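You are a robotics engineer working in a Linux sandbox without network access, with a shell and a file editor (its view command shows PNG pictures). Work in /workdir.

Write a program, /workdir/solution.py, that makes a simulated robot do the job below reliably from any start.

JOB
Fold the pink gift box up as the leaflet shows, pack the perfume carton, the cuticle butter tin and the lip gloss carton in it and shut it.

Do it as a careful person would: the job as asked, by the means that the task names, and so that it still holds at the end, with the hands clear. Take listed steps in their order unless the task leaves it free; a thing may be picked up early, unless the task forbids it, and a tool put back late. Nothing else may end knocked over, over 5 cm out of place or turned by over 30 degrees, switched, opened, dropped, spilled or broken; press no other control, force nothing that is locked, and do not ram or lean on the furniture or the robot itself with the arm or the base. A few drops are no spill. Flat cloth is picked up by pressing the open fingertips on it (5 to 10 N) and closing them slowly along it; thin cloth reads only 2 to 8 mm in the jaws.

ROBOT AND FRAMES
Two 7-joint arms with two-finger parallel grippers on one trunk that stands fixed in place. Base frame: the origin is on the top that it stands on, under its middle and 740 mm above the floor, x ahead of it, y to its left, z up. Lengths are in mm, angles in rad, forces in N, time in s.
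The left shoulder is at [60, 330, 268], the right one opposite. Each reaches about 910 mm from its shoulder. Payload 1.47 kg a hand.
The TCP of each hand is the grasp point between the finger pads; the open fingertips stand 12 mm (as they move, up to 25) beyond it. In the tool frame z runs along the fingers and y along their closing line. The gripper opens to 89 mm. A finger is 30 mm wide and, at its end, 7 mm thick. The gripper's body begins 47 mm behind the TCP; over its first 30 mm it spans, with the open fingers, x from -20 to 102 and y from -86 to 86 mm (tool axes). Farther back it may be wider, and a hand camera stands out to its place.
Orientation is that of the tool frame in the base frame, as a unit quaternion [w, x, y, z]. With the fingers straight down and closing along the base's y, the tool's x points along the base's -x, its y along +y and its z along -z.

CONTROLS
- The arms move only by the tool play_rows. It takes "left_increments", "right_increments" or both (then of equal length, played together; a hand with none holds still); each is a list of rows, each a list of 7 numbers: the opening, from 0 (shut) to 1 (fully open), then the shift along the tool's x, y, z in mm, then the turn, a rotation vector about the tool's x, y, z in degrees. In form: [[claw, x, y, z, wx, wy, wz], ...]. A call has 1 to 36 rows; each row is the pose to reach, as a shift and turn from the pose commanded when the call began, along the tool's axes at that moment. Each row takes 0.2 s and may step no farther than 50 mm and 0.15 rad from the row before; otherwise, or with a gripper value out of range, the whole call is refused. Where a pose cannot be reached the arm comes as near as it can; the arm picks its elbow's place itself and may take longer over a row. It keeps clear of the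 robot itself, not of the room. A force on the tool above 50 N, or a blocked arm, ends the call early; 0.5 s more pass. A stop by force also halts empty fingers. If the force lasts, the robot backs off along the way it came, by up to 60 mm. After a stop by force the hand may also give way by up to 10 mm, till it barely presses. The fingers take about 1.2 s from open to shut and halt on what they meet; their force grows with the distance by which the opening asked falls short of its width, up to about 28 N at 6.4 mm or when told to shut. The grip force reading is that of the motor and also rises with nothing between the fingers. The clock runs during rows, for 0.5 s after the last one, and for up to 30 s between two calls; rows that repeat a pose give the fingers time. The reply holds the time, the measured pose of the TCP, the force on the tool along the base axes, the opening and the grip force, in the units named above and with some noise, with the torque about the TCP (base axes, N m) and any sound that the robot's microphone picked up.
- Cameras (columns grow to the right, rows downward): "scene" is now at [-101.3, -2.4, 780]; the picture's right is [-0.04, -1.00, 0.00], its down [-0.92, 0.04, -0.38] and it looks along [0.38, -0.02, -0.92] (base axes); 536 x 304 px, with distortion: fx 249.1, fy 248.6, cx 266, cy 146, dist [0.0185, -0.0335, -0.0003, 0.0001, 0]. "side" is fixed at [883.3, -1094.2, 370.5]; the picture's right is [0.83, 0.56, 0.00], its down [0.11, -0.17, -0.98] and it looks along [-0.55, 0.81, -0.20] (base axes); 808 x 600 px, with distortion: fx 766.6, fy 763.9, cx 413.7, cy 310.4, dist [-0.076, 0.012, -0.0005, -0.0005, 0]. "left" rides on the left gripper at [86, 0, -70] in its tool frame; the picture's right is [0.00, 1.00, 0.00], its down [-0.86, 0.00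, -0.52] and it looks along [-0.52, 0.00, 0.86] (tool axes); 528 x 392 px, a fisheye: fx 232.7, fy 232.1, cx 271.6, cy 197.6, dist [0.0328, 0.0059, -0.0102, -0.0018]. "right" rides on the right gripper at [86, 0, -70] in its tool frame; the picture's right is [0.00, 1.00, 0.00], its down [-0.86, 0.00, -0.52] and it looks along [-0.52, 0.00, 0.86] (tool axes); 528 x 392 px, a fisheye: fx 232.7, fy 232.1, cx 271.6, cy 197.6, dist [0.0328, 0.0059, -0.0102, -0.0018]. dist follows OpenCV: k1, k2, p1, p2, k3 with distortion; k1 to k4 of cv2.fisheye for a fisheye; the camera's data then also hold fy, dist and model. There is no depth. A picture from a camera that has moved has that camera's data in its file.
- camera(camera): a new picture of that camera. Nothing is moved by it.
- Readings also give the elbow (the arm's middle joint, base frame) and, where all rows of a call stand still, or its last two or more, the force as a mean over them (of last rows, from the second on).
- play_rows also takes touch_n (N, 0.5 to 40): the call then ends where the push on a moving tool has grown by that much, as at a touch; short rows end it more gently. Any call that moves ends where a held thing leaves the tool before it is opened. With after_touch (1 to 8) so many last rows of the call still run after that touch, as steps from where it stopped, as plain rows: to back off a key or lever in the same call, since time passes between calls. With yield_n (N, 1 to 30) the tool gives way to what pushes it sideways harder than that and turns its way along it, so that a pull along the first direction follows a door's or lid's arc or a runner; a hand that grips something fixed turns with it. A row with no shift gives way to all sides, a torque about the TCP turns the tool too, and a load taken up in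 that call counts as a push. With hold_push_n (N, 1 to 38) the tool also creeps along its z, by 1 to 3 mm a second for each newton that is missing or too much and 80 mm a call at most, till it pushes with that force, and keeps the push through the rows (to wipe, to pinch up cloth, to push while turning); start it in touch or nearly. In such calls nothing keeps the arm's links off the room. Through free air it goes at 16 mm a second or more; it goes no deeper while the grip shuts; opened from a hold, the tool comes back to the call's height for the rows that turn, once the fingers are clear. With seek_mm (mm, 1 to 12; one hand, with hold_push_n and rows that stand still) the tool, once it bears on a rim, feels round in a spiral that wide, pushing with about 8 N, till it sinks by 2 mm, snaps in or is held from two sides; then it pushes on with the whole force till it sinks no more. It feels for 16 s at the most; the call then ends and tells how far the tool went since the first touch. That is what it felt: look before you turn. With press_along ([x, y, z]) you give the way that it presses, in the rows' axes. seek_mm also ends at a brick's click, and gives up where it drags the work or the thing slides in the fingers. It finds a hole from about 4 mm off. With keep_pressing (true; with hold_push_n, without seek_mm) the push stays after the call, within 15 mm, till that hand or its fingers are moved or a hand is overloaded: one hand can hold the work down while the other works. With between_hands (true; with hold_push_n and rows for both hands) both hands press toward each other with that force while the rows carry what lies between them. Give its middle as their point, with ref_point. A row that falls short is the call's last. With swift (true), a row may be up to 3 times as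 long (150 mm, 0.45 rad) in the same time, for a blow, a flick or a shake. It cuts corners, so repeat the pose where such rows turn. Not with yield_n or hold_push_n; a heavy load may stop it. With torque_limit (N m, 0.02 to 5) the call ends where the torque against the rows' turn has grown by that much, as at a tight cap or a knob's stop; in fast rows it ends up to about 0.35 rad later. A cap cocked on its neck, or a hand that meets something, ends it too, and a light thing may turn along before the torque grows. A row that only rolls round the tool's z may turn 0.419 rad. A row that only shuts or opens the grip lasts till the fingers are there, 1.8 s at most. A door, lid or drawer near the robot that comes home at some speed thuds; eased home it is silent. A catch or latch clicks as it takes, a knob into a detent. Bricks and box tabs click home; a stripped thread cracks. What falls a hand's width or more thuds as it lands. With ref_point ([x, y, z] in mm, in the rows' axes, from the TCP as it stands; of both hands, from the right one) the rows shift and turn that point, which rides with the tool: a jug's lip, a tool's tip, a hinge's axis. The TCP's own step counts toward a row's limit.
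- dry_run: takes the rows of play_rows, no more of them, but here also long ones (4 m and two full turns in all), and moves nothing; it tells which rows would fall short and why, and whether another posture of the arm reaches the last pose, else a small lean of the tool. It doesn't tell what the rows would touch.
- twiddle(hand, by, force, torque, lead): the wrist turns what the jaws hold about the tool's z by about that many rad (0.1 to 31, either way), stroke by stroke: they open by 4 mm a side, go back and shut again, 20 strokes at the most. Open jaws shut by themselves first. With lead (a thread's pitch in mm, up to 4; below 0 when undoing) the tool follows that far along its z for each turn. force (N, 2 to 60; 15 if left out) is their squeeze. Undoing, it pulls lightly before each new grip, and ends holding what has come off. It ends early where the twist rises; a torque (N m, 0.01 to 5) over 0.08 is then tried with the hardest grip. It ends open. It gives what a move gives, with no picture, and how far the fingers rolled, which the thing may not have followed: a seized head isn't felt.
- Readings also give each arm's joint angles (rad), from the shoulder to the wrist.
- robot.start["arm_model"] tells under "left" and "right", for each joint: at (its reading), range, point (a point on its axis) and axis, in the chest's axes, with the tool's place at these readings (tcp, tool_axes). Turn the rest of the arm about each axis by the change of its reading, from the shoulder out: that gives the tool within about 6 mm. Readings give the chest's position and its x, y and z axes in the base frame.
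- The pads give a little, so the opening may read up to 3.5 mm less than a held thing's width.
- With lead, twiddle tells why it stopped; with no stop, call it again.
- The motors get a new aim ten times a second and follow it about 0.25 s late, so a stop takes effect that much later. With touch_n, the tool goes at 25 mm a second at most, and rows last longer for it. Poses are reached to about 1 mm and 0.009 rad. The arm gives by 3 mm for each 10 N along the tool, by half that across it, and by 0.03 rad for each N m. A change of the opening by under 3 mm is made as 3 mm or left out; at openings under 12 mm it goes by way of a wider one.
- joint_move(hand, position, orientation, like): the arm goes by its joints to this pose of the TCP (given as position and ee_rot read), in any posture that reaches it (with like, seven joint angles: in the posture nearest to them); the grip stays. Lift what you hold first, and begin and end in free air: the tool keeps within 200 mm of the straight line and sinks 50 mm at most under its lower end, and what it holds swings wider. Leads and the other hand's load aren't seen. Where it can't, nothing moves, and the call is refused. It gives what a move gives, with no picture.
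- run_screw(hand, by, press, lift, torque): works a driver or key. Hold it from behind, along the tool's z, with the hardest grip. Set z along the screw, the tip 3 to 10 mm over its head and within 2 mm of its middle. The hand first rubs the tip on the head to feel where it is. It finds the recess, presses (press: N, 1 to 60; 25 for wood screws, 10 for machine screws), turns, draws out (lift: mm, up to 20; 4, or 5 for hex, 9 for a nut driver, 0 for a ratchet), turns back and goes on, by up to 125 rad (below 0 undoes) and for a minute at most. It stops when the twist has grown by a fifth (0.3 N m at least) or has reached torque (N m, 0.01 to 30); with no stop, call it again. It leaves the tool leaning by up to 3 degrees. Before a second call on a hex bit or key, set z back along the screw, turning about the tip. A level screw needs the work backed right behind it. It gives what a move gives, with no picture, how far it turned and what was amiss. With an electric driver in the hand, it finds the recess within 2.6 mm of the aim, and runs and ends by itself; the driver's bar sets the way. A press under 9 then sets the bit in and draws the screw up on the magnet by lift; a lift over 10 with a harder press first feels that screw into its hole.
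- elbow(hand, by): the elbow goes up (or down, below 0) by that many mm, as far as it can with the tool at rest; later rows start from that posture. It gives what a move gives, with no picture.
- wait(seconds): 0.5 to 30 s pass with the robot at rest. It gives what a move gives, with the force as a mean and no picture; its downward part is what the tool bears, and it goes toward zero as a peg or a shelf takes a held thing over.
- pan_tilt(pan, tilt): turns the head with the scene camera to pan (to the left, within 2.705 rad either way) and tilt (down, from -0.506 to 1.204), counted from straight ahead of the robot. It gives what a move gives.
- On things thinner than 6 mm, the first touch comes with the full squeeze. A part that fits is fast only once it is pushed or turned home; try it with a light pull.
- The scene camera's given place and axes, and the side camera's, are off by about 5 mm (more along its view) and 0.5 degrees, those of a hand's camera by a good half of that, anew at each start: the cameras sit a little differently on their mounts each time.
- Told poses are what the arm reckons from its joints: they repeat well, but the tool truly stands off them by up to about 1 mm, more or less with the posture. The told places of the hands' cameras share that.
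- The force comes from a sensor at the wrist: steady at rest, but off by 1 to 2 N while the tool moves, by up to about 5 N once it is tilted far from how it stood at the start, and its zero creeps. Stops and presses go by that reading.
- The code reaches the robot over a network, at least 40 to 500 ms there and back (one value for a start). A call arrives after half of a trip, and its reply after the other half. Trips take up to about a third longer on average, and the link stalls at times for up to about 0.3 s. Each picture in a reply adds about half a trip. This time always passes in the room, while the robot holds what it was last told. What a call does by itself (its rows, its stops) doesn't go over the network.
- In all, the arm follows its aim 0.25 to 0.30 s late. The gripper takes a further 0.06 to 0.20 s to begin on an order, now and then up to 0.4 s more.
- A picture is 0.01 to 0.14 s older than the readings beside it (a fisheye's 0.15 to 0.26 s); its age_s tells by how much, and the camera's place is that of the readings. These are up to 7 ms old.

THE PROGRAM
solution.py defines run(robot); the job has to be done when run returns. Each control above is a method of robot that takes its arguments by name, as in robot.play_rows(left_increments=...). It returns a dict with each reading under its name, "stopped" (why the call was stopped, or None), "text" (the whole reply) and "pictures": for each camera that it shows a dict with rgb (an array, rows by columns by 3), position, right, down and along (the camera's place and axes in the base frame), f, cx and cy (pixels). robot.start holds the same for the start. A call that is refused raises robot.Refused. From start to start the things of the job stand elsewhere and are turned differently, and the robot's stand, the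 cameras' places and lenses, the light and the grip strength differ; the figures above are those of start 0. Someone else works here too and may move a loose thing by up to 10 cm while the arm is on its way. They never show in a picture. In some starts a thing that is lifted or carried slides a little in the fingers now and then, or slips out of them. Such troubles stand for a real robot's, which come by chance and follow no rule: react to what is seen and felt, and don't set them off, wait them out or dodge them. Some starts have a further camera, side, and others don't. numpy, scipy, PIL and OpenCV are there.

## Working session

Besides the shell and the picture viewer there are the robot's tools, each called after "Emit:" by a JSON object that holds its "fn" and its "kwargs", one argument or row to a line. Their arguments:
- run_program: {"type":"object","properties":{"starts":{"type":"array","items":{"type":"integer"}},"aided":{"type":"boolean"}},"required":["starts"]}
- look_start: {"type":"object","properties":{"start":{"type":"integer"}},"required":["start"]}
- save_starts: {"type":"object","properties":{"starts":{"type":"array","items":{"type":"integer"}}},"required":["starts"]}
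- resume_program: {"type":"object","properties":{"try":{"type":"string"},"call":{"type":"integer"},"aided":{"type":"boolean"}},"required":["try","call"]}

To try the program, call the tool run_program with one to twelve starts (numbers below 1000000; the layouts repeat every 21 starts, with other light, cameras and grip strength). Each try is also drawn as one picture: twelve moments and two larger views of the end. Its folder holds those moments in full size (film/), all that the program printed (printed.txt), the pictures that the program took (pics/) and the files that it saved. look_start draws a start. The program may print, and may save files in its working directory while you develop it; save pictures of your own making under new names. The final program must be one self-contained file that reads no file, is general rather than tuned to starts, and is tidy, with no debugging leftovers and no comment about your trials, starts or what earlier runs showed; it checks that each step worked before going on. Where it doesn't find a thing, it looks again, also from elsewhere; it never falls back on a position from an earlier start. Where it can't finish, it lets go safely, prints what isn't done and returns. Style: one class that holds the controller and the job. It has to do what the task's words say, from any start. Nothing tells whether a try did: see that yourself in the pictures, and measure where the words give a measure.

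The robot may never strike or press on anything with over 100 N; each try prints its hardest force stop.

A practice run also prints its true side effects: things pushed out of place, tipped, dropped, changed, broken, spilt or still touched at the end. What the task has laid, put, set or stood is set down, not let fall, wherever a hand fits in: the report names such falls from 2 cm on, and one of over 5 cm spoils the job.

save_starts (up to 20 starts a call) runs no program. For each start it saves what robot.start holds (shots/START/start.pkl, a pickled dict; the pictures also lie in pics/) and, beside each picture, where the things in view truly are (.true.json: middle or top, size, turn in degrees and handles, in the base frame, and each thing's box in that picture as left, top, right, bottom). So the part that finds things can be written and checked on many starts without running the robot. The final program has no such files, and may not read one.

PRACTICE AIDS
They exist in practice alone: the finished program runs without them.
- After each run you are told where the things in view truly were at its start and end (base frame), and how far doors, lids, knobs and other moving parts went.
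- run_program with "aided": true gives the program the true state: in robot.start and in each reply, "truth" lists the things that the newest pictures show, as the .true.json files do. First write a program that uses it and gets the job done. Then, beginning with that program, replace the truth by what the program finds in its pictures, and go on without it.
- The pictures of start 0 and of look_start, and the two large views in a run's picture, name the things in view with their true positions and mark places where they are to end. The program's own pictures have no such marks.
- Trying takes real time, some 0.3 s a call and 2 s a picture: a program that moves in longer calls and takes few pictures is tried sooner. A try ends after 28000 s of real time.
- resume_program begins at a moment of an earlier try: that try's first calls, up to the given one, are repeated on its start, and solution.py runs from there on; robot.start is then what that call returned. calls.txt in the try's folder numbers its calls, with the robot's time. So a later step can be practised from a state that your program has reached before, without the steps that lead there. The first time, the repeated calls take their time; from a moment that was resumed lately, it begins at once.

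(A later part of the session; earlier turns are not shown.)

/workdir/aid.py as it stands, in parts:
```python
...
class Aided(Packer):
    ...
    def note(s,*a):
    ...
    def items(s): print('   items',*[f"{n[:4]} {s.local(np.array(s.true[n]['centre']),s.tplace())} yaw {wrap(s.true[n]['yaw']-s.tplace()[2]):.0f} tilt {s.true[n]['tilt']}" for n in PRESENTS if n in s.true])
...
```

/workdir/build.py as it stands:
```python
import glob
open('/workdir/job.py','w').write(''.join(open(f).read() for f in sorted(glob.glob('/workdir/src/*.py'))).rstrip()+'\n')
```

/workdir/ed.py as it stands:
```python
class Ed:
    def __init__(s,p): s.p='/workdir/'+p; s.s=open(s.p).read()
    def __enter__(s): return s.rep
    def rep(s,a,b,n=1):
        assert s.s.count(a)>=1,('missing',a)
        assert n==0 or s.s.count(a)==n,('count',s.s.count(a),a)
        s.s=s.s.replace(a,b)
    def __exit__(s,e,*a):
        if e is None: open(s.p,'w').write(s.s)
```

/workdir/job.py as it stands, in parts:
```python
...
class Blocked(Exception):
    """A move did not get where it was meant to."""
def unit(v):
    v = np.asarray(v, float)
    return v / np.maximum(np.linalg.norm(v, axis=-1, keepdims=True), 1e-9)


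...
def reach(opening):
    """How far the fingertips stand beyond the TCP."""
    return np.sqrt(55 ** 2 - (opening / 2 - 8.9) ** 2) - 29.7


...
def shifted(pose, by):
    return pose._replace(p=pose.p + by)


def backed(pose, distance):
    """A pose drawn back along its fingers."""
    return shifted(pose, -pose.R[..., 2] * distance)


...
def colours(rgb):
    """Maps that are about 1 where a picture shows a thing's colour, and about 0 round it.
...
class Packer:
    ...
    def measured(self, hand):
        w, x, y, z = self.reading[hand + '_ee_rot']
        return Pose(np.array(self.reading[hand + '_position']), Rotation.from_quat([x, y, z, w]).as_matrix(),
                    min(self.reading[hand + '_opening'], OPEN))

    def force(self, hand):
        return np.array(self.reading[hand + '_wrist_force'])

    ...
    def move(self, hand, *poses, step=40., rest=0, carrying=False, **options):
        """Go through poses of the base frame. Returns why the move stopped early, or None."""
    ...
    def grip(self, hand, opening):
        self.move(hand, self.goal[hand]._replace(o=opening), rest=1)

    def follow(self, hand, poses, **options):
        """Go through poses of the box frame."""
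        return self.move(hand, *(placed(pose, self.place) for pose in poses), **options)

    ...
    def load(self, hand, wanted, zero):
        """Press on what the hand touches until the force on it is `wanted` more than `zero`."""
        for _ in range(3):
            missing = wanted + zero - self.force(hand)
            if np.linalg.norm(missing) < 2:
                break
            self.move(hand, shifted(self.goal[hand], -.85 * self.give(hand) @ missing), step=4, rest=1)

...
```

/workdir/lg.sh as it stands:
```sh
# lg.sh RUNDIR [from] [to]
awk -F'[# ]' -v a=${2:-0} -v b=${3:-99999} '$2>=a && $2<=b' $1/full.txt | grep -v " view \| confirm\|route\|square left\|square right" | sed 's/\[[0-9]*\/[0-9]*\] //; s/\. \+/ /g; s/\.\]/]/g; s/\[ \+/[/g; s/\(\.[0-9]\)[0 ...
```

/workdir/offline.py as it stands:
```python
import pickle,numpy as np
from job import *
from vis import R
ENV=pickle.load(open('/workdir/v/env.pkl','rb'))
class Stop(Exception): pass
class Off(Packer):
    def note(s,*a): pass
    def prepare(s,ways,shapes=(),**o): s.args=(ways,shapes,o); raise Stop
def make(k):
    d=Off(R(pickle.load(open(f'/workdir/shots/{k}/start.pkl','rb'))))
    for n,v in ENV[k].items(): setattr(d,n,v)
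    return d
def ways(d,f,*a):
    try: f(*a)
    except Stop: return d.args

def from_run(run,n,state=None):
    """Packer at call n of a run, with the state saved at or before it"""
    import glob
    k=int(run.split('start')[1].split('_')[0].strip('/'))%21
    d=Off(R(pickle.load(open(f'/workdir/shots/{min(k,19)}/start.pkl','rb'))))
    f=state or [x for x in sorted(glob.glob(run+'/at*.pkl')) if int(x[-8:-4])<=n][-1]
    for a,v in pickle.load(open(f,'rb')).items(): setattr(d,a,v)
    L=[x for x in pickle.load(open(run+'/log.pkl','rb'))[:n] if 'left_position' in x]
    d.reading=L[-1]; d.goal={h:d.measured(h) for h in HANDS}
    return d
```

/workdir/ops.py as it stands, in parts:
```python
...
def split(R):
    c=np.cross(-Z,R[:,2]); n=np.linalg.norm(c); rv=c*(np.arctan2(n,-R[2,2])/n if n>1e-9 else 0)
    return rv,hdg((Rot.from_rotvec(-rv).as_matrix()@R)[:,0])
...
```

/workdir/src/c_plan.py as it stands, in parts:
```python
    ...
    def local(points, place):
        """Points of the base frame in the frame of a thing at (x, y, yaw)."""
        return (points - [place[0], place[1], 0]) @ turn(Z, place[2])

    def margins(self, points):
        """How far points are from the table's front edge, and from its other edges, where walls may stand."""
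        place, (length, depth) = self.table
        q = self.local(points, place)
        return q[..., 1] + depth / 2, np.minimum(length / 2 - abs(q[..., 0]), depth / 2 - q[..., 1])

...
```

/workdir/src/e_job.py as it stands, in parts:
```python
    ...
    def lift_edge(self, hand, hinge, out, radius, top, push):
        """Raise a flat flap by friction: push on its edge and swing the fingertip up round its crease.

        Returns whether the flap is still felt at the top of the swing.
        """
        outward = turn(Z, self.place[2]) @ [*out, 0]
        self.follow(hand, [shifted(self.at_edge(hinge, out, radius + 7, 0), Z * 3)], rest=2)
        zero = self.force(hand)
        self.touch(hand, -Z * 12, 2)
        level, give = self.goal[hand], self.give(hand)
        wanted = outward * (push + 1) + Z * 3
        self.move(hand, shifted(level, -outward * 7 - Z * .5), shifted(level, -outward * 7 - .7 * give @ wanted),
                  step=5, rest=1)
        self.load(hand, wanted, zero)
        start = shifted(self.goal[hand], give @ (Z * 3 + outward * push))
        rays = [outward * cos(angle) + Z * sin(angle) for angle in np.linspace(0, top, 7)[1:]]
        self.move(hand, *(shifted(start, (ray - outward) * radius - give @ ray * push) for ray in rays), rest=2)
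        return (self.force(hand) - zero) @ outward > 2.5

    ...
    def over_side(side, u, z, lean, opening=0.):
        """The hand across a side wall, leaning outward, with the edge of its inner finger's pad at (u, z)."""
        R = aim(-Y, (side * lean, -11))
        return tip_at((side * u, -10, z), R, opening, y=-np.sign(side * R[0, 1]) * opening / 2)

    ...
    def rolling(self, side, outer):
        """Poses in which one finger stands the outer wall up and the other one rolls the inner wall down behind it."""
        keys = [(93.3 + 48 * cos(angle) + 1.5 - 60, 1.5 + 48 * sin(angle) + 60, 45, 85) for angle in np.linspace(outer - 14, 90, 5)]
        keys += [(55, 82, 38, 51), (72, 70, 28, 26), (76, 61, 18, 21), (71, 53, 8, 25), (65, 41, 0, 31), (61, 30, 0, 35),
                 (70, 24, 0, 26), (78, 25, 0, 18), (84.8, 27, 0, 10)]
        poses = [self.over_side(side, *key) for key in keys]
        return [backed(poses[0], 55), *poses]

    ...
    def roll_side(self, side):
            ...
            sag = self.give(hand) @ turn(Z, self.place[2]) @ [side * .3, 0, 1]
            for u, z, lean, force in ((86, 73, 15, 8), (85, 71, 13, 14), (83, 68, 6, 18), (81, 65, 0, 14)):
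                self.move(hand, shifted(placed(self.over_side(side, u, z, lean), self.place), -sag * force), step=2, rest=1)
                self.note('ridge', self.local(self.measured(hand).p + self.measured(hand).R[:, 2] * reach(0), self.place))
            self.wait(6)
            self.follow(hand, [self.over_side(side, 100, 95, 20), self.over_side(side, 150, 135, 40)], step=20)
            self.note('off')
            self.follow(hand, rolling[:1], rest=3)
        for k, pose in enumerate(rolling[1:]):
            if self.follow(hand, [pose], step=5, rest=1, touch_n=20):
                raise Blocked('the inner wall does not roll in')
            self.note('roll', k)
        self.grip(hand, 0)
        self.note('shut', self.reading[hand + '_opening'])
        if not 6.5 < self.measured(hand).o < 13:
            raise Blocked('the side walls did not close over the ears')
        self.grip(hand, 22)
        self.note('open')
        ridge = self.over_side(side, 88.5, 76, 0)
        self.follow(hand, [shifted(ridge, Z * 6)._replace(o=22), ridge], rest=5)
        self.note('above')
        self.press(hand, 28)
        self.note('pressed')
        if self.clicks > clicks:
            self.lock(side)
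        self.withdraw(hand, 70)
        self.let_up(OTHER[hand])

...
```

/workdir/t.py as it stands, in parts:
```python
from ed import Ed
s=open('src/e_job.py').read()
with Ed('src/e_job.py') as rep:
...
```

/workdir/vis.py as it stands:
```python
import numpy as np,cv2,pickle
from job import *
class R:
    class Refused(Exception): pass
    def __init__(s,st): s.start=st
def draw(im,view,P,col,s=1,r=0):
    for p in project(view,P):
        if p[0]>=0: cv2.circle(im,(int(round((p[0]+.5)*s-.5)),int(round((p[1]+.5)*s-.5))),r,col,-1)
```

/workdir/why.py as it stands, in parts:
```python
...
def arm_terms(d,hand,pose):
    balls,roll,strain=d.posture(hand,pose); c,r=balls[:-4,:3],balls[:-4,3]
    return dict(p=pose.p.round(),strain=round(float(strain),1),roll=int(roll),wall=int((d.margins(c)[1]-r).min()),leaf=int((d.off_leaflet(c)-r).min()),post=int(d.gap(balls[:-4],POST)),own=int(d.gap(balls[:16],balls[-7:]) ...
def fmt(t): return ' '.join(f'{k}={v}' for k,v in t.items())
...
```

```bash
cd /workdir
python - <<'E'
from ed import Ed
with Ed('src/e_job.py') as rep:
    rep("""(65, 41, 0, 31), (61, 30, 0, 35),
                 (70, 24, 0, 26), (78, 25, 0, 18), (84.8, 27, 0, 10)]""","""(65, 41, 0, 31), (61, 28, 0, 35),
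                 (62, 17, 0, 34), (67, 11, 0, 29), (76, 11, 0, 20), (84.8, 11, 0, 10)]""")
    rep("""        if not 6.5 < self.measured(hand).o < 13:
            raise Blocked('the side walls did not close over the ears')
        self.grip(hand, 22)
        self.note('open')
        ridge = self.over_side(side, 88.5, 76, 0)
        self.follow(hand, [shifted(ridge, Z * 6)._replace(o=22), ridge], rest=5)
""","""        self.load(hand, np.zeros(3), zero)
        self.note('centred', self.reading[hand + '_opening'], self.local(self.measured(hand).p + self.measured(hand).R[:, 2] * reach(0), self.place))
        if not 6.5 < self.measured(hand).o < 13:
            raise Blocked('the side walls did not close over the ears')
        self.grip(hand, 13)
        self.note('open')
        self.grip(hand, 20)
        self.note('open')
        self.move(hand, backed(self.goal[hand], 70), step=20)
        ridge = self.over_side(side, 88.5, 76, 0)
        self.follow(hand, [ridge], rest=5)
""")
    rep("""        for k, pose in enumerate(rolling[1:]):""","""        zero = self.force(hand)
        for k, pose in enumerate(rolling[1:]):""")
E
python build.py
```

```text
(no output)
```

Emit:
{"fn": "resume_program", "kwargs": {
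  "try": "063_start0",
  "call": 381,
  "aided": true
}}

```text
start 0: the program ran to its end; ended at 1237 s after 45 calls; force stops 0; side effects: gift is still touched; gift right front ear is still touched; gift right back ear is still touched; gift right side is still touched; gift left inner is still touched; picture: runs/068_start0/film.png
truly, at the start (base frame, mm): pink gift box middle [195.0, -210.0, 2.0], turned 90.0 degrees; perfume carton middle [242.0, 240.0, 13.0], turned -6.0 degrees; pink gift box inside top [191.0, -210.0, 3.0], turned 90.0 degrees; cuticle butter tin middle [234.0, 160.0, 13.0], turned -6.0 degrees; lip gloss carton middle [249.0, 309.0, 13.0], turned -6.0 degrees; pink gift box right front ear middle [279.0, -96.0, 2.0], turned to -0.0 degrees (shut 90.0, open 0.0); pink gift box front wall middle [281.0, -210.0, 2.0], turned to 0.0 degrees (shut 90.0, open 0.0); pink gift box right outer wall middle [195.0, -85.0, 2.0], turned to -0.0 degrees (shut 90.0, open 0.0); present tray middle [241.0, 230.0, 5.0], turned -6.0 degrees; pink gift box right wall top middle [194.0, -51.0, 2.0], turned to 0.0 degrees (shut 90.0, open 0.0); pink gift box right inner wall middle [194.0, -16.0, 2.0], turned to 0.0 degrees (shut 90.0, open 0.0); pink gift box left front ear middle [280.0, -324.0, 2.0], turned to -0.0 degrees (shut 90.0, open 0.0); pink gift box right back ear middle [111.0, -97.0, 2.0], turned to 0.0 degrees (shut 90.0, open 0.0); pink gift box back wall middle [110.0, -211.0, 2.0], turned to -0.0 degrees (shut 90.0, open 0.0); pink gift box left outer wall middle [196.0, -335.0, 2.0], turned to -0.0 degrees (shut 90.0, open 0.0); pink gift box left wall top middle [197.0, -370.0, 2.0], turned to 0.0 degrees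 (shut 90.0, open 0.0)
truly, at the end (base frame, mm): pink gift box middle [221.0, -163.0, 2.0], turned 106.0 degrees; perfume carton middle [242.0, 240.0, 13.0], turned -6.0 degrees; pink gift box inside top [218.0, -164.0, 3.0], turned 106.0 degrees; cuticle butter tin middle [234.0, 160.0, 13.0], turned -6.0 degrees; lip gloss carton middle [249.0, 309.0, 13.0], turned -6.0 degrees; pink gift box left wall top middle [246.0, -249.0, 65.0], turned to 88.5 degrees (shut 90.0, open 0.0); pink gift box left inner wall middle [240.0, -229.0, 39.0], turned to 57.9 degrees (shut 90.0, open 0.0); pink gift box right front ear middle [225.0, -69.0, 31.0], turned to 91.3 degrees (shut 90.0, open 0.0); pink gift box left outer wall middle [247.0, -252.0, 33.0], turned to 90.3 degrees (shut 90.0, open 0.0); pink gift box left front ear middle [275.0, -241.0, 31.0], turned to 89.8 degrees (shut 90.0, open 0.0); pink gift box right back ear middle [168.0, -85.0, 31.0], turned to 91.1 degrees (shut 90.0, open 0.0); pink gift box right outer wall middle [187.0, -43.0, 2.0], turned to 0.3 degrees (shut 90.0, open 0.0); pink gift box left back ear middle [217.0, -257.0, 31.0], turned to 89.8 degrees (shut 90.0, open 0.0); pink gift box right wall top middle [177.0, -9.0, 2.0], turned to 0.0 degrees (shut 90.0, open 0.0); pink gift box front wall middle [273.0, -148.0, 33.0], turned to 91.2 degrees (shut 90.0, open 0.0); pink gift box left lid wing middle [202.0, -278.0, 117.0], turned to -1.0 degrees (shut 90.0, open 0.0)
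truly, parts that move: pink gift box right front ear turns from 90 (shut) to 0 (open) degrees: -0 at the start, -0 to 91.4 on the way, 91.3 at the end; pink gift box front wall turns from 90 (shut) to 0 (open) degrees: 0 at the start, 0 to 92.6 on the way, 91.2 at the end; pink gift box right outer wall turns from 90 (shut) to 0 (open) degrees: -0 at the start, -0 to 2.2 on the way, 0.3 at the end; pink gift box right wall top turns from 90 (shut) to 0 (open) degrees: 0 at the start, 0 to 0 on the way, 0 at the end; pink gift box right inner wall turns from 90 (shut) to 0 (open) degrees: 0 at the start, 0 to 0 on the way, -0 at the end; pink gift box left front ear turns from 90 (shut) to 0 (open) degrees: -0 at the start, -0 to 90 on the way, 89.8 at the end; pink gift box right back ear turns from 90 (shut) to 0 (open) degrees: 0 at the start, 0 to 91.3 on the way, 91.1 at the end; pink gift box back wall turns from 90 (shut) to 0 (open) degrees: -0 at the start, -0 to 90.7 on the way, 90.5 at the end
BLOCKED 426 the inner wall does not roll in [[0.85, 0.27, 0.31, 2.37, 0.28, 0.56, 1.18], [0.06, -0.39, 0.45, 2.94, 0.26, 0.77, -0.02]]
         ~^^^    d.roll_side(-1); d.look(); d.note('step','after')  File "/workdir/job.py", line 1424, in roll_sidejob.Blocked: the inner wall does not roll in
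```

```bash
cd /workdir && W=170 sh lg.sh runs/068_start0 415 999 | tail -30; python - <<'E'
import pickle,numpy as np
L=pickle.load(open('/workdir/runs/068_start0/log.pkl','rb'))
for r in L[-5:]: print(r['right_position'],r['right_wrist_force'],r['right_opening'],r['right_gripper_force'],r['stopped'])
E
```

```text
#416 roll 0 | o-=49 fe-=87 be-=87 | l[5 1 26] r[0 -0 -0] [221 -163 106]
#417 roll 1 | o-=53 | l[5 1 26] r[0 0 -1] [221 -163 106]
#418 roll 2 | fe-=88 o-=66 be-=88 | l[4 1 26] r[0 -0 -0] [221 -163 106]
#419 roll 3 | o-=80 be-=89 | l[4 1 26] r[-1 0 -1] [221 -163 106]
#420 roll 4 | o+=1 o-=90 fe-=90 be-=90 | l[4 1 26] r[-7 2 0] [221 -163 106]
#421 roll 5 |  | l[5 0 26] r[-5 -1 -0] [222 -163 106]
#422 roll 6 | t-=65 i-=39 o+=2 | l[5 1 27] r[-4 1 -0] [222 -163 106]
#423 roll 7 | t-=78 o+=1 i-=45 | l[4 0 26] r[-4 -0 -0] [222 -163 106]
#424 roll 8 | t-=78 i-=50 | l[4 1 26] r[-6 1 5] [222 -163 106]
#425 roll 9 | t-=83 i-=54 | l[4 1 26] r[-6 -0 5] [222 -163 106]
[259.4, -248.0, 85.1] [0.3, -3.9, -0.5] 27.6 3.8 None
[259.7, -246.7, 81.9] [1.5, -3.9, -0.4] 22.4 4.8 None
[258.5, -240.1, 77.6] [0.8, -6.5, 5.3] 26.4 3.4 None
[256.0, -234.0, 66.7] [1.7, -5.8, 5.3] 32.9 4.1 None
[256.0, -233.3, 53.8] [0.5, 1.2, 0.2] 35.1 0.2 stopped in row 4 (right hand): the force on the tool changed by as much as was asked; the commanded pose now lies on the row's line, as far along as the tool got
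```

```bash
cd /workdir && python - <<'E'
from ed import Ed
with Ed('src/e_job.py') as rep:
    rep("""            if self.follow(hand, [pose], step=5, rest=1, touch_n=20):
                raise Blocked('the inner wall does not roll in')
""","""            self.follow(hand, [pose], step=5, rest=1)
""")
E
python build.py
```

```text
(no output)
```

Emit:
{"fn": "resume_program", "kwargs": {
  "try": "063_start0",
  "call": 381,
  "aided": true
}}

```text
start 0: the program ran to its end; ended at 1718 s after 228 calls; force stops 0; side effects: none; picture: runs/069_start0/film.png
truly, at the start (base frame, mm): pink gift box middle [195.0, -210.0, 2.0], turned 90.0 degrees; perfume carton middle [242.0, 240.0, 13.0], turned -6.0 degrees; pink gift box inside top [191.0, -210.0, 3.0], turned 90.0 degrees; cuticle butter tin middle [234.0, 160.0, 13.0], turned -6.0 degrees; lip gloss carton middle [249.0, 309.0, 13.0], turned -6.0 degrees; pink gift box right front ear middle [279.0, -96.0, 2.0], turned to -0.0 degrees (shut 90.0, open 0.0); pink gift box front wall middle [281.0, -210.0, 2.0], turned to 0.0 degrees (shut 90.0, open 0.0); pink gift box right outer wall middle [195.0, -85.0, 2.0], turned to -0.0 degrees (shut 90.0, open 0.0); present tray middle [241.0, 230.0, 5.0], turned -6.0 degrees; pink gift box right wall top middle [194.0, -51.0, 2.0], turned to 0.0 degrees (shut 90.0, open 0.0); pink gift box right inner wall middle [194.0, -16.0, 2.0], turned to 0.0 degrees (shut 90.0, open 0.0); pink gift box left front ear middle [280.0, -324.0, 2.0], turned to -0.0 degrees (shut 90.0, open 0.0); pink gift box right back ear middle [111.0, -97.0, 2.0], turned to 0.0 degrees (shut 90.0, open 0.0); pink gift box back wall middle [110.0, -211.0,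 2.0], turned to -0.0 degrees (shut 90.0, open 0.0); pink gift box left outer wall middle [196.0, -335.0, 2.0], turned to -0.0 degrees (shut 90.0, open 0.0); pink gift box left wall top middle [197.0, -370.0, 2.0], turned to 0.0 degrees (shut 90.0, open 0.0)
truly, at the end (base frame, mm): pink gift box middle [261.0, -141.0, 2.0], turned 75.0 degrees; perfume carton middle [242.0, 240.0, 13.0], turned -6.0 degrees; pink gift box inside top [258.0, -140.0, 3.0], turned 75.0 degrees; cuticle butter tin middle [234.0, 160.0, 13.0], turned -6.0 degrees; lip gloss carton middle [249.0, 309.0, 13.0], turned -6.0 degrees; pink gift box front wall middle [314.0, -154.0, 33.0], turned to 90.0 degrees (shut 90.0, open 0.0); pink gift box left wall top middle [238.0, -228.0, 64.0], turned to 93.5 degrees (shut 90.0, open 0.0); pink gift box left front ear middle [268.0, -235.0, 32.0], turned to 89.5 degrees (shut 90.0, open 0.0); pink gift box tuck flap middle [179.0, -119.0, 192.0], turned to 20.6 degrees (shut 90.0, open 0.0); pink gift box left inner wall middle [239.0, -224.0, 33.0], turned to 85.9 degrees (shut 90.0, open 0.0); pink gift box left outer wall middle [238.0, -231.0, 33.0], turned to 89.6 degrees (shut 90.0, open 0.0); pink gift box lid middle [193.0, -122.0, 114.0], turned to -17.1 degrees (shut 90.0, open 0.0); pink gift box right lid wing middle [220.0, -21.0, 115.0], turned to -0.2 degrees (shut 90.0, open 0.0); pink gift box right wall top middle [284.0, -53.0, 64.0], turned to 94.7 degrees (shut 90.0, open 0.0); pink gift box left lid wing middle [166.0, -224.0, 115.0], turned to -0.2 degrees (shut 90.0, open 0.0); pink gift box left back ear middle [209.0, -220.0, 32.0], turned to 89.5 degrees (shut 90.0, open 0.0)
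truly, parts that move: pink gift box right front ear turns from 90 (shut) to 0 (open) degrees: -0 at the start, -0 to 91.3 on the way, 89.5 at the end; pink gift box front wall turns from 90 (shut) to 0 (open) degrees: 0 at the start, 0 to 92.6 on the way, 90 at the end; pink gift box right outer wall turns from 90 (shut) to 0 (open) degrees: -0 at the start, -0 to 90.4 on the way, 89.6 at the end; pink gift box right wall top turns from 90 (shut) to 0 (open) degrees: 0 at the start, 0 to 98.4 on the way, 94.7 at the end; pink gift box right inner wall turns from 90 (shut) to 0 (open) degrees: 0 at the start, -0.1 to 108.1 on the way, 84.7 at the end; pink gift box left front ear turns from 90 (shut) to 0 (open) degrees: -0 at the start, -0 to 90.1 on the way, 89.5 at the end; pink gift box right back ear turns from 90 (shut) to 0 (open) degrees: 0 at the start, 0 to 91.3 on the way, 89.5 at the end; pink gift box back wall turns from 90 (shut) to 0 (open) degrees: -0 at the start, -0 to 90.4 on the way, 89.2 at the end
#439   ! heard: click, click
#462 route left 5.3
#463   ! the left forearm leant on something, up to 33 N
Trying again to tip the lid back: stopped in row 20 (left hand): the arm was blocked (forearm on something outside); the commanded pose is now the measured one
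#464   ! the left forearm leant on something, up to 45 N
#464 route left 14.2
#466 look 1 0.78 [238. -39. 150.] err u-1.6 v-3.3 y+0.5 front=91-3
#477 look 1 0.79 [ 238.  -41. -120.] err u-2.0 v+3.4 y-0.0 front=90-3
#480   ! the left forearm leant on something, up to 7 N
#481   ! the left forearm leant on something, up to 10 N
#483   ! the left forearm leant on something, up to 8 N
#491   ! the left forearm leant on something, up to 16 N
Trying again to tip the lid back: stopped in row 3 (left hand): the arm was blocked (forearm on something outside); the commanded pose is now the measured one
#492   ! the left forearm leant on something, up to 47 N
#493   ! the left forearm leant on something, up to 59 N
#494   ! the left forearm leant on something, up to 61 N
#595   ! heard: click, click
rss 314
```

```bash
cd /workdir && W=150 sh lg.sh runs/069_start0 425 999 | cut -c1-150; grep -n "route" runs/069_start0/full.txt | cut -c1-100
```

```text
#425 roll 9 | t-=91 i-=46 | l[5 1 26] r[-5 1 5] [220 -161 106]
#426 roll 10 | t-=98 | l[5 1 26] r[-4 -1 4] [220 -161 106]
#427 roll 11 | i-=53 | l[5 2 26] r[-6 -1 5] [220 -161 106]
#428 roll 12 | i-=60 t-=99 | l[5 2 26] r[-7 -0 6] [220 -161 106]
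#429 roll 13 | i-=69 o-=89 t-=94 | l[5 1 26] r[0 2 6] [220 -161 106]
#430 roll 14 | i-=109 o-=90 t-=69 | l[5 1 26] r[-9 1 7] [220 -161 106]
#431 shut 9.1 | i-=111 | l[5 1 26] r[-12 -1 4] [220 -161 106]
#434 centred 9.7 [-93.2 -10.3  12.4] | t-=70 | l[5 1 26] r[4 0 -1] [220 -161 106]
#435 open | i-=106 t-=73 | l[5 1 26] r[0 -0 -0] [220 -161 106]
#436 open |  | l[4 1 26] r[0 -0 -0] [220 -161 106]
#438 above | t-=75 i-=104 | l[4 1 26] r[0 -0 -1] [220 -162 106]
#439   ! heard: click, click
#440 pressed | t-=95 i-=86 o-=90 | l[3 1 25] r[4 -1 28] [220 -162 106]
#443   ! stopped in row 3 (left hand): the held thing left the tool; the commanded pose is now the measured one
#451 look 3 0.8 [220 -161 105] err u-1.0 v-1.4 y+0.3 lid=3+1 fe+=83+2 be+=80-0
#451 STEP after
#451 STEP tip the lid back
#451 7.4 left [221.6 -161.6  105.3] None
#462 look 1 0.7 [238 -39 150] err u-1.3 v-3.0 y+0.5 
#462 0.1 right [240.7 -37 150.5] None
#463   ! the left forearm leant on something, up to 33 N
#463   ! stopped in row 20 (left hand): the arm was blocked (forearm on something outside); the commanded pose is now the measured one
#464   ! the left forearm leant on something, up to 45 N
#464   ! stopped in row 2 (left hand): the arm was blocked (forearm on something outside); the commanded pose is now the measured one
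#466 look 1 0.7 [238 -39 150] err u-1.6 v-3.3 y+0.5 front=91-3
#466 STEP tip the lid back
#466 3.1 right [241.1 -36.9 150.5] None
#477 look 1 0.7 [238 -41 -120] err u-2.0 v+3.4 y-0.0 front=90-3
#477 0.0 right [241.9 -41 240 ] None
#480   ! the left forearm leant on something, up to 7 N
#481   ! the left forearm leant on something, up to 10 N
#483   ! the left forearm leant on something, up to 8 N
#487 lid | front=90 tuck=17 lid=-35 back=85 | l[1 0 2] r[-0 -1 0] [243 -43 -119]
#491   ! the left forearm leant on something, up to 16 N
#491   ! stopped in row 3 (left hand): the arm was blocked (forearm on something outside); the commanded pose is now the measured one
#492   ! the left forearm leant on something, up to 47 N
#492   ! stopped in row 2 (left hand): the arm was blocked (forearm on something outside); the commanded pose is now the measured one
#493   ! the left forearm leant on something, up to 59 N
#493   ! stopped in row 5 (left hand): the arm was blocked (forearm on something outside); the commanded pose is now the measured one
#494   ! the left forearm leant on something, up to 61 N
#494   ! stopped in row 10 (left hand): the arm was blocked (forearm on something outside); the commanded pose is now the measured one
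#499 look 2 0.7 [243 -42 -120] err u-2.3 v+0.5 y+0.3 lid=-18+0 tuck=20-0
#499 STEP bend a side flap
#499 162.0 right [244.6 -40.2 240.3] None
#513 look 1 0.6 [280 -178 90] err u-0.8 v+2.7 y+1.9 fe-=90-3
#513 0.2 left [277.3 -178.8   91.9] None
#540 look 3 0.8 [277 -180 92] err u-0.4 v-2.2 y+0.1 i+=23-4 fe-=90-4 be-=90-3
#540 STEP roll2
#540 2.3 left [279.2 -180.3   92.1] None
#553 look 1 0.8 [260 -140 75] err u-1.2 v-2.5 y-0.1 i+=23-4 fe-=90-4 be-=90-3
#553 0.4 left [262.1 -141.8   74.9] None
#565 raised | i+=42 t+=17 o+=90 fe+=90 be+=90 | l[2 2 4] r[-1 1 0] [261 -141 75]
#566 ridge [84.4 -11.2  75.6] | t+=31 i+=46 | l[1 2 8] r[-2 0 -0] [261 -141 75]
#567 ridge [82.9 -11.3  71.6] | t+=60 i+=37 o+=89 | l[-2 2 9] r[-2 0 -0] [261 -141 75]
#568 ridge [80.4 -10.2  65.2] | t+=93 i+=31 o+=88 be+=89 | l[-1 -0 6] r[-1 0 -0] [261 -141 75]
#569 ridge [78.9 -9.5 62.6] | t+=95 i+=32 | l[-2 1 6] r[1 1 -0] [261 -141 75]
#571 off | i+=25 t+=56 o+=49 | l[-1 2 -2] r[0 0 -0] [261 -141 75]
#573 roll 0 | fe+=86 be+=84 | l[-1 1 -2] r[1 0 -0] [261 -141 75]
#574 roll 1 | o+=50 | l[-1 1 -2] r[0 1 -0] [261 -141 75]
#575 roll 2 | fe+=88 o+=64 be+=86 | l[-1 1 -3] r[-0 1 -0] [261 -141 75]
#576 roll 3 | fe+=88 o+=76 be+=88 | l[-0 1 -2] r[-1 1 -0] [261 -141 75]
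#577 roll 4 | o+=90 fe+=90 be+=90 | l[0 2 -2] r[-1 0 -0] [261 -141 75]
#578 roll 5 |  | l[-0 1 -2] r[-0 -0 -0] [261 -141 75]
#579 roll 6 | t+=64 i+=28 | l[0 2 -2] r[-2 -1 0] [262 -141 75]
#580 roll 7 | t+=84 i+=31 | l[1 3 3] r[-3 -0 -0] [261 -141 75]
#581 roll 8 | t+=95 i+=35 | l[-2 1 3] r[0 0 -0] [261 -140 75]
#582 roll 9 | t+=98 i+=41 o+=89 | l[-0 1 3] r[0 -0 -0] [261 -141 75]
#583 roll 10 | i+=47 | l[-2 1 2] r[0 0 -0] [261 -141 75]
#584 roll 11 | i+=55 | l[-2 1 2] r[1 0 -0] [261 -141 75]
#585 roll 12 | i+=62 | l[0 2 6] r[-1 0 -1] [261 -141 75]
#586 roll 13 | i+=81 t+=85 | l[-1 3 6] r[2 -1 -0] [262 -140 75]
#587 roll 14 | i+=107 t+=70 | l[0 3 7] r[1 0 -0] [262 -140 75]
#588 shut 9.1 | i+=108 o+=90 t+=72 | l[2 2 7] r[-0 -0 -1] [261 -141 75]
#590 centred 9.1 [91.1 -11.2  15.2] |  | l[0 1 -2] r[-1 1 1] [261 -141 75]
#591 open | i+=102 t+=78 | l[-1 2 -0] r[0 0 -1] [261 -141 75]
#592 open |  | l[-1 1 0] r[1 1 -0] [261 -141 75]
#594 above | t+=79 i+=100 | l[-1 1 0] r[1 0 -0] [261 -141 75]
#595   ! heard: click, click
#596 pressed | t+=95 i+=86 | l[-5 0 27] r[2 0 -0] [261 -141 75]
#609 look 3 0.8 [261 -141 75] err u+0.3 v-2.7 y+0.2 lid=-17-3 t+=95-3 fe-=90-5 be-=90-4
#609 STEP after
52:#462 [248/16] route left 5.3
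57:#464 [253/18] route left 14.2
68:#479 [290/23] route left 2.5
```

View /workdir/runs/069_start0/film.png

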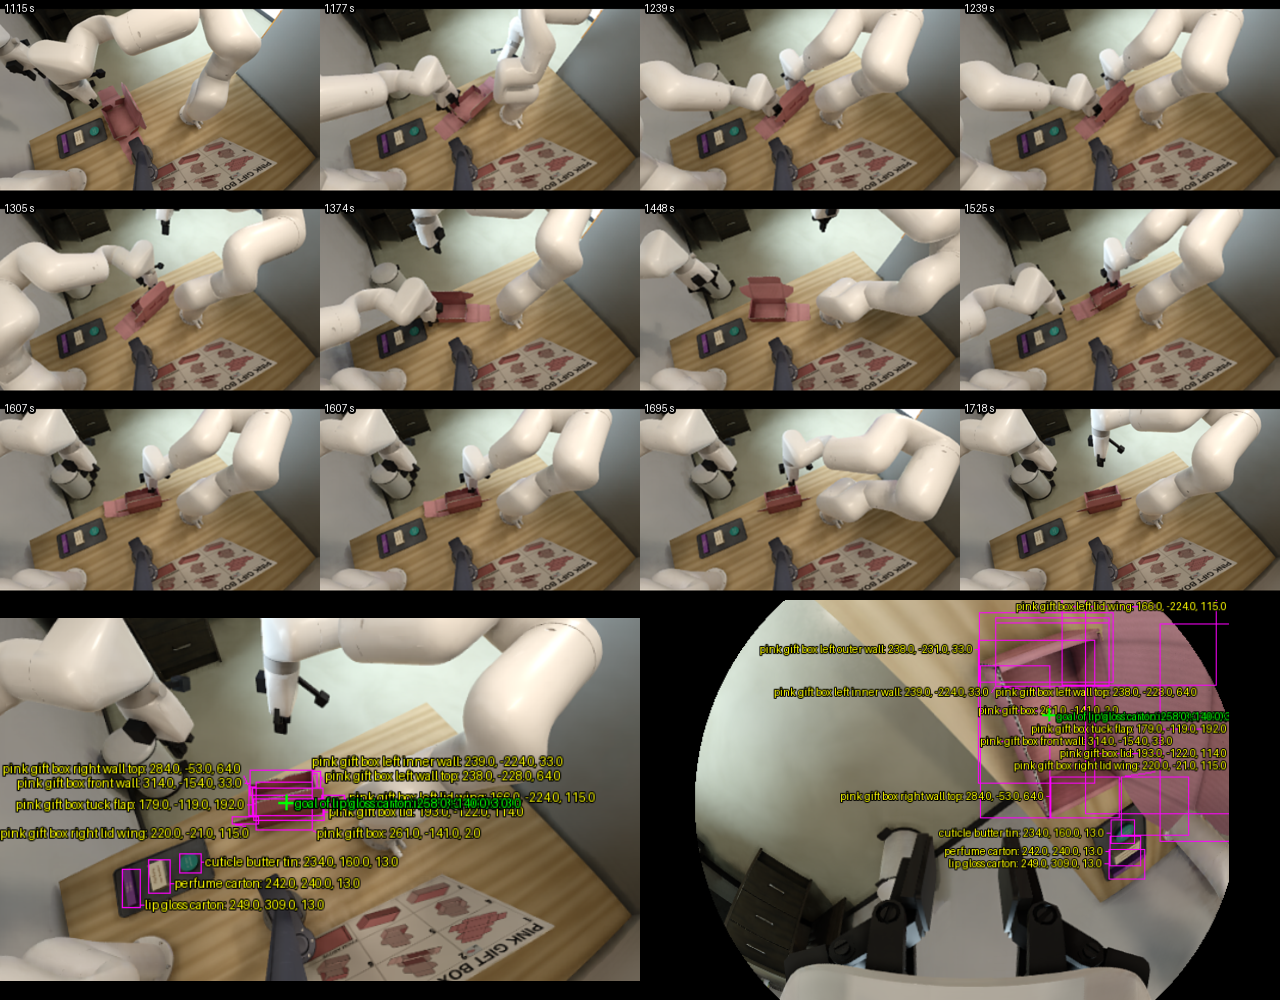

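```bash
cd /workdir && cat jl.py; cat why.py | head -60; python - <<'E'
import pickle,numpy as np
np.set_printoptions(precision=2,suppress=True,linewidth=200)
L=pickle.load(open('/workdir/runs/069_start0/log.pkl','rb'))
for n in list(range(460,467))+list(range(477,497)):
    r=L[n-382]
    if 'left_position' in r: print(n,np.round(r['left_position']),np.array(r['left_joint angles']),np.round(r['left_elbow']),np.round(r['right_position']))
d=pickle.load(open('/workdir/runs/063_start0/at0363.pkl','rb')); print(d['table'],d['leaflet'],d['tray'])
E
```

```text
import sys,pickle,numpy as np
np.set_printoptions(precision=2,suppress=True,linewidth=200)
r,h,a,b=sys.argv[1],sys.argv[2],int(sys.argv[3]),int(sys.argv[4])
L=pickle.load(open(r+'/log.pkl','rb')); last=None
for k,x in enumerate(L,1):
    if a<=k<=b and h+'_position' in x:
        p=np.array(x[h+'_position'])
        if last is None or np.linalg.norm(p-last)>8 or h in (x.get("stopped") or ""): print(k,p.round().astype(int),np.array(x[h+'_joint angles']),np.round(x[h+'_elbow']).astype(int),np.round(x[h+'_wrist_force']).astype(int),(x.get('stopped') or '')[15:75])
        last=p
from offline import *
def arm_terms(d,hand,pose):
    balls,roll,strain=d.posture(hand,pose); c,r=balls[:-4,:3],balls[:-4,3]
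    return dict(p=pose.p.round(),strain=round(float(strain),1),roll=int(roll),wall=int((d.margins(c)[1]-r).min()),leaf=int((d.off_leaflet(c)-r).min()),post=int(d.gap(balls[:-4],POST)),own=int(d.gap(balls[:16],balls[-7:])),col=int(d.gap(balls[:20],COLUMN[OTHER[hand]])),tray=int((d.off_tray(c)-r).min()),cost=round(float(d.arm_cost(hand,pose)[0]),1)),balls
def fmt(t): return ' '.join(f'{k}={v}' for k,v in t.items())
def explain(d,ways,shapes,place):
    place=np.array(place,float); (c,),((way,hand),)=d.rate(ways,shapes,place[None]); pts=np.vstack([box_points({**d.folds,**s}) for s in ({},*shapes)]); w=spread(pts,place)
    print('cost %.1f'%c,hand,way.get('tag'),'box %.1f'%d.box_cost(pts,place[None])[0],'feet',np.minimum(*d.margins(spread(grid((-75,75),(-40,40)),place))).min().round(),'wall',d.margins(w)[1].min().round(),'leaf',d.off_leaflet(w).min().round(),'tray',d.off_tray(w).min().round())
    hb=None
    if way.get('hold'): t,hb=arm_terms(d,OTHER[hand],placed(way['hold'],place)); print(' hold',fmt(t))
    W=way['work']
    for k in sorted(set(np.linspace(0,len(W)-1,6).round().astype(int))):
        P=placed(W[k],place); t,b=arm_terms(d,hand,P); print(' ',k,fmt(t),'gap',hb is not None and (int(min(d.gap(b[13:],hb),d.gap(b,hb[13:]))),int(d.gap(b[:13],hb[:13]))),'edge',int(np.minimum(*d.margins(P.p))))
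def show_route(d,hand,target,other=None):
    way,c=d.route(hand,target,other); print('cost',c)
    ob=other and d.posture(OTHER[hand],other)[0]
    for P in way: t,b=arm_terms(d,hand,P); print(fmt(t),other and int(d.gap(b,ob)))
def plot(d,places=(),s=.35):
    im=np.full((int(1400*s),int(1500*s),3),255,np.uint8); px=lambda P:np.c_[(750-P[:,1])*s,(850-P[:,0])*s].round().astype(np.int32)
    poly=lambda o,pl,c:cv2.polylines(im,[px(spread(np.c_[o,np.zeros(len(o))],pl))],True,c,1)
    poly(rectangle(*d.table[1]),d.table[0],(0,120,200)); poly(np.array(rectangle(420,152))+[0,76],d.leaflet,(255,0,0)); poly(rectangle(*TRAY),d.tray,(0,0,0))
    for c in ((0,0),(60,330),(60,-330)): cv2.circle(im,tuple(map(int,px(np.array([c]))[0])),int(55*s),(90,90,90),1)
    for pl,c in zip([d.place,*places],[(200,0,255),(0,160,0),(255,120,0),(0,0,0)]):
        for n,(*_,o) in PANELS.items(): poly(o,pl,c)
    return im
460 [305. -15. 109.] [ 0.98  0.03 -0.02  2.38  0.    0.73  0.43] [ 95. 280. 559.] [ 369. -340.  341.]
461 [355.  36. 207.] [ 0.86 -0.06 -0.13  2.15  0.12  1.18 -0.56] [ 89. 308. 563.] [ 369. -340.  341.]
463 [223.  42. 140.] [ 1.18 -0.48 -0.09  2.81 -0.26  0.64 -1.92] [ 31. 413. 552.] [ 369. -340.  341.]
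464 [221.  31. 141.] [ 1.2  -0.43 -0.07  2.77 -0.25  0.64 -1.91] [ 36. 401. 556.] [ 369. -340.  341.]
465 [355.  39. 206.] [ 0.86 -0.06 -0.14  2.15  0.12  1.18 -0.55] [ 88. 308. 564.] [ 369. -340.  341.]
478 [216.  26. 109.] [ 1.07 -0.23  0.03  2.66  0.01  0.71  2.14] [ 51. 343. 565.] [ 423. -120.  290.]
479 [216.  26. 109.] [ 1.07 -0.23  0.03  2.66  0.01  0.71  2.14] [ 51. 343. 565.] [ 423. -120.  290.]
480 [234.  54. 129.] [ 1.09 -0.41 -0.23  2.79  0.3   0.68  1.69] [ 38. 398. 557.] [ 423. -120.  290.]
481 [235.  55. 130.] [ 1.09 -0.41 -0.23  2.78  0.3   0.68  1.69] [ 37. 398. 557.] [ 423. -120.  290.]
483 [231.  46.  98.] [ 1.14 -0.3  -0.24  2.81  0.39  0.56  1.63] [ 55. 370. 563.] [ 423. -120.  290.]
484 [224.  35.  58.] [ 1.24 -0.13 -0.25  2.79  0.62  0.41  1.48] [ 76. 323. 565.] [ 423. -120.  290.]
485 [224.  35.  58.] [ 1.24 -0.13 -0.25  2.8   0.62  0.41  1.48] [ 76. 323. 565.] [ 423. -120.  290.]
486 [224.  35.  58.] [ 1.24 -0.13 -0.25  2.8   0.62  0.41  1.48] [ 76. 323. 565.] [177. -67. 263.]
487 [225.  35.  58.] [ 1.24 -0.13 -0.25  2.8   0.61  0.4   1.49] [ 76. 324. 565.] [ 323. -152.  196.]
488 [225.  35.  58.] [ 1.24 -0.14 -0.25  2.8   0.62  0.4   1.49] [ 76. 324. 565.] [ 324. -152.  196.]
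489 [224.  35.  58.] [ 1.24 -0.13 -0.25  2.8   0.62  0.4   1.49] [ 76. 323. 565.] [176. -66. 263.]
490 [224.  35.  58.] [ 1.24 -0.13 -0.25  2.8   0.62  0.4   1.48] [ 76. 323. 565.] [176. -67. 263.]
491 [235.  53. 126.] [ 1.11 -0.41 -0.24  2.8   0.29  0.65  1.71] [ 40. 399. 557.] [176. -67. 263.]
492 [232.  54. 127.] [ 1.1  -0.41 -0.23  2.79  0.28  0.67  1.71] [ 39. 399. 557.] [176. -67. 263.]
493 [277.  71. 148.] [ 1.04 -0.38 -0.29  2.68  0.18  0.79  1.52] [ 41. 392. 559.] [176. -67. 263.]
494 [385. 136. 221.] [ 0.93 -0.31 -0.41  2.35 -0.02  1.09  0.78] [ 51. 377. 562.] [176. -67. 263.]
495 [385. 136. 221.] [ 0.93 -0.31 -0.41  2.35 -0.02  1.09  0.78] [ 51. 377. 562.] [245. -46. 251.]
496 [385. 136. 221.] [ 0.93 -0.31 -0.41  2.35 -0.02  1.09  0.78] [ 51. 377. 562.] [246. -46. 251.]
(array([ -55., -125.,   90.]), [np.float64(1220.0), np.float64(820.0)]) [ -99.38 -181.1    83.16] [242.1  232.12  84.84]
```

```bash
cd /workdir && cat offline.py; cat > t.py <<'E'
from why import *
import pickle
L=pickle.load(open('/workdir/runs/069_start0/log.pkl','rb'))
d=make(0)
for k,v in pickle.load(open('/workdir/runs/069_start0/at0451.pkl','rb')).items(): setattr(d,k,v)
for n in [460,461,463,464,478,480,481,483,484,491,492,493,494]:
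    r=L[n-382]; d.reading=r; P=d.measured('left'); t,b=arm_terms(d,'left',P)
    m=d.margins(b[:,:3])[1]-b[:,3]
    print(n,fmt(t),'ball',m.argmin(),b[m.argmin()].round(),'elbow',b[24,:3].round(),np.round(r['left_elbow']))
E
python t.py
```

```text
import pickle,numpy as np
from job import *
from vis import R
ENV=pickle.load(open('/workdir/v/env.pkl','rb'))
class Stop(Exception): pass
class Off(Packer):
    def note(s,*a): pass
    def prepare(s,ways,shapes=(),**o): s.args=(ways,shapes,o); raise Stop
def make(k):
    d=Off(R(pickle.load(open(f'/workdir/shots/{k}/start.pkl','rb'))))
    for n,v in ENV[k].items(): setattr(d,n,v)
    return d
def ways(d,f,*a):
    try: f(*a)
    except Stop: return d.args

def from_run(run,n,state=None):
    """Packer at call n of a run, with the state saved at or before it"""
    import glob
    k=int(run.split('start')[1].split('_')[0].strip('/'))%21
    d=Off(R(pickle.load(open(f'/workdir/shots/{min(k,19)}/start.pkl','rb'))))
    f=state or [x for x in sorted(glob.glob(run+'/at*.pkl')) if int(x[-8:-4])<=n][-1]
    for a,v in pickle.load(open(f,'rb')).items(): setattr(d,a,v)
    L=[x for x in pickle.load(open(run+'/log.pkl','rb'))[:n] if 'left_position' in x]
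    d.reading=L[-1]; d.goal={h:d.measured(h) for h in HANDS}
    return d
460 p=[305. -15. 109.] strain=0.0 roll=24 wall=112 leaf=260 post=177 own=300 col=232 tray=113 cost=0.0 ball 32 [ 60. 330. 268.  58.] elbow [ 95. 280. 559.] [ 95. 280. 559.]
461 p=[355.  36. 207.] strain=0.0 roll=-30 wall=71 leaf=257 post=195 own=310 col=299 tray=180 cost=0.0 ball 25 [142. 369. 563.  45.] elbow [ 87. 306. 563.] [ 89. 308. 563.]
463 p=[223.  42. 140.] strain=0.0 roll=-115 wall=-16 leaf=243 post=73 own=194 col=248 tray=100 cost=5.4 ball 25 [119. 456. 552.  45.] elbow [ 22. 409. 552.] [ 31. 413. 552.]
464 p=[221.  31. 141.] strain=0.0 roll=-114 wall=-2 leaf=241 post=69 own=205 col=236 tray=106 cost=1.7 ball 25 [125. 442. 556.  45.] elbow [ 29. 399. 556.] [ 36. 401. 556.]
478 p=[216.  26. 109.] strain=0.0 roll=122 wall=52 leaf=265 post=85 own=217 col=221 tray=93 cost=0.0 ball 25 [136. 387. 565.  45.] elbow [ 53. 344. 565.] [ 51. 343. 565.]
480 p=[234.  54. 129.] strain=0.0 roll=97 wall=-8 leaf=258 post=119 own=197 col=285 tray=92 cost=3.1 ball 25 [ 93. 449. 558.  45.] elbow [ 15. 380. 558.] [ 38. 398. 557.]
481 p=[235.  55. 130.] strain=0.0 roll=97 wall=-9 leaf=258 post=120 own=198 col=285 tray=92 cost=3.2 ball 25 [ 92. 449. 558.  45.] elbow [ 15. 380. 558.] [ 37. 398. 557.]
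483 p=[231.  46.  98.] strain=0.0 roll=96 wall=21 leaf=259 post=112 own=202 col=277 tray=72 cost=0.3 ball 25 [113. 419. 564.  45.] elbow [ 38. 357. 564.] [ 55. 370. 563.]
484 p=[224.  35.  58.] strain=0.0 roll=94 wall=69 leaf=260 post=96 own=205 col=270 tray=59 cost=0.0 ball 25 [139. 370. 565.  45.] elbow [ 68. 319. 565.] [ 76. 323. 565.]
491 p=[235.  53. 126.] strain=0.0 roll=97 wall=-7 leaf=258 post=119 own=198 col=284 tray=90 cost=2.8 ball 25 [ 94. 448. 558.  45.] elbow [ 17. 379. 558.] [ 40. 399. 557.]
492 p=[232.  54. 127.] strain=0.0 roll=98 wall=-8 leaf=258 post=117 own=197 col=283 tray=90 cost=3.0 ball 25 [ 94. 448. 558.  45.] elbow [ 16. 380. 558.] [ 39. 399. 557.]
493 p=[277.  71. 148.] strain=0.0 roll=85 wall=-3 leaf=257 post=171 own=211 col=315 tray=101 cost=1.8 ball 25 [ 86. 443. 560.  45.] elbow [ 18. 367. 560.] [ 41. 392. 559.]
494 p=[385. 136. 221.] strain=0.0 roll=39 wall=10 leaf=259 post=188 own=270 col=384 tray=185 cost=0.4 ball 25 [ 77. 430. 564.  45.] elbow [ 33. 344. 564.] [ 51. 377. 562.]
```

```bash
cd /workdir
cat vis.py; ls runs/060_start9/pics | tail -20; ls shots/0 shots/0/pics; python - <<'E'
import json
t=json.load(open('/workdir/shots/0/pics/000_left.true.json'))
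for x in (t if isinstance(t,list) else t['things']):
    if 'pink' not in x['name']: print(x)
E
```

```text
import numpy as np,cv2,pickle
from job import *
class R:
    class Refused(Exception): pass
    def __init__(s,st): s.start=st
def draw(im,view,P,col,s=1,r=0):
    for p in project(view,P):
        if p[0]>=0: cv2.circle(im,(int(round((p[0]+.5)*s-.5)),int(round((p[1]+.5)*s-.5))),r,col,-1)
423_right.json
423_right.png
424_scene.json
424_scene.png
433_right.json
433_right.png
438_left.json
438_left.png
439_right.json
439_right.png
440_scene.json
440_scene.png
450_left.json
450_left.png
455_left.json
455_left.png
456_right.json
456_right.png
457_scene.json
457_scene.png
shots/0:
pics
start.pkl

shots/0/pics:
000_left.json
000_left.png
000_left.true.json
000_right.json
000_right.png
000_right.true.json
000_scene.json
000_scene.png
000_scene.true.json
000_side.json
000_side.png
000_side.true.json
{'name': 'perfume carton', 'centre': [242.0, 240.0, 13.0], 'size': [70.0, 36.0, 18.0], 'yaw': -6.0, 'tilt': 0, 'foot_top_z': [4.0, 22.0], 'box': [277, -10, 312, 39]}
{'name': 'cuticle butter tin', 'centre': [234.0, 160.0, 13.0], 'size': [47.0, 47.0, 17.0], 'yaw': -6.0, 'tilt': 0, 'foot_top_z': [4.0, 21.0], 'box': [218, -7, 254, 27]}
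{'name': 'lip gloss carton', 'centre': [249.0, 309.0, 13.0], 'size': [95.0, 20.0, 17.0], 'yaw': -6.0, 'tilt': 0, 'foot_top_z': [4.0, 21.0], 'box': [320, -11, 363, 56]}
{'name': 'present tray', 'centre': [241.0, 230.0, 5.0], 'size': [130.0, 240.0, 10.0], 'yaw': -6.0, 'tilt': 0, 'foot_top_z': [0.0, 10.0], 'box': [192, -26, 383, 70]}
```

```bash
cd /workdir && cat runs/060_start9/pics/433_right.json; cat > pv.py <<'E'
from offline import *
import json,glob
from PIL import Image
def load_view(f):
    j=json.load(open(f[:-4]+'.json')); rgb=np.array(Image.open(f).convert('RGB')); name=f[:-4].split('_')[-1]
    v={**j,'rgb':rgb,'name':name,'told':np.array(j['position']),'position':np.array(j['position']),'maps':colours(rgb),'balls':np.array([[0,0,-999,1.]])}
    v['axes']=np.column_stack([j[k] for k in('right','down','along')]); return v
def truth(k):
    T={}
    for f in glob.glob(f'/workdir/shots/{k}/pics/*.true.json'):
        t=json.load(open(f))
        for x in (t if isinstance(t,list) else t['things']): T[x['name']]=x
    return T
E
cat > t.py <<'E'
from pv import *
out=[]
for run,k in (('060_start9',9),('063_start0',0),('063_start2',2),('063_start9',9),('069_start0',0)):
    T=truth(k); c=np.array(T['present tray']['centre'])
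    L=[]
    for f in sorted(glob.glob(f'runs/{run}/pics/*t.png')):
        j=json.load(open(f[:-4]+'.json')); r=c-j['position']; ang=np.degrees(np.arccos(unit(r)@j['along']))
        if ang<45 and unit(r)@j['down']<.2: L.append((int(np.linalg.norm(r)),int(ang),f))
    print(run,len(L),sorted(L)[:5])
E
python t.py
```

```text
{"position": [349.9, 164.7, 164.8], "right": [0.2652, -0.9627, -0.0524], "down": [-0.6925, -0.228, 0.6845], "along": [-0.671, -0.1453, -0.7271], "f": 232.7, "cx": 271.6, "cy": 197.6, "fy": 232.1, "dist": [0.0328, 0.0059, -0.0102, -0.0018], "model": "fisheye", "age_s": 0.218}060_start9 2 [(395, 40, 'runs/060_start9/pics/422_left.png'), (395, 40, 'runs/060_start9/pics/438_left.png')]
063_start0 27 [(277, 35, 'runs/063_start0/pics/605_right.png'), (290, 32, 'runs/063_start0/pics/438_right.png'), (292, 31, 'runs/063_start0/pics/496_right.png'), (295, 31, 'runs/063_start0/pics/542_right.png'), (315, 43, 'runs/063_start0/pics/481_right.png')]
063_start2 2 [(411, 10, 'runs/063_start2/pics/000_right.png'), (686, 43, 'runs/063_start2/pics/030_right.png')]
063_start9 4 [(403, 22, 'runs/063_start9/pics/000_left.png'), (470, 38, 'runs/063_start9/pics/000_right.png'), (486, 41, 'runs/063_start9/pics/293_left.png'), (502, 28, 'runs/063_start9/pics/238_left.png')]
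069_start0 5 [(386, 43, 'runs/069_start0/pics/452_right.png'), (396, 7, 'runs/069_start0/pics/437_right.png'), (396, 7, 'runs/069_start0/pics/438_right.png'), (471, 12, 'runs/069_start0/pics/673_left.png'), (585, 38, 'runs/069_start0/pics/672_right.png')]
```

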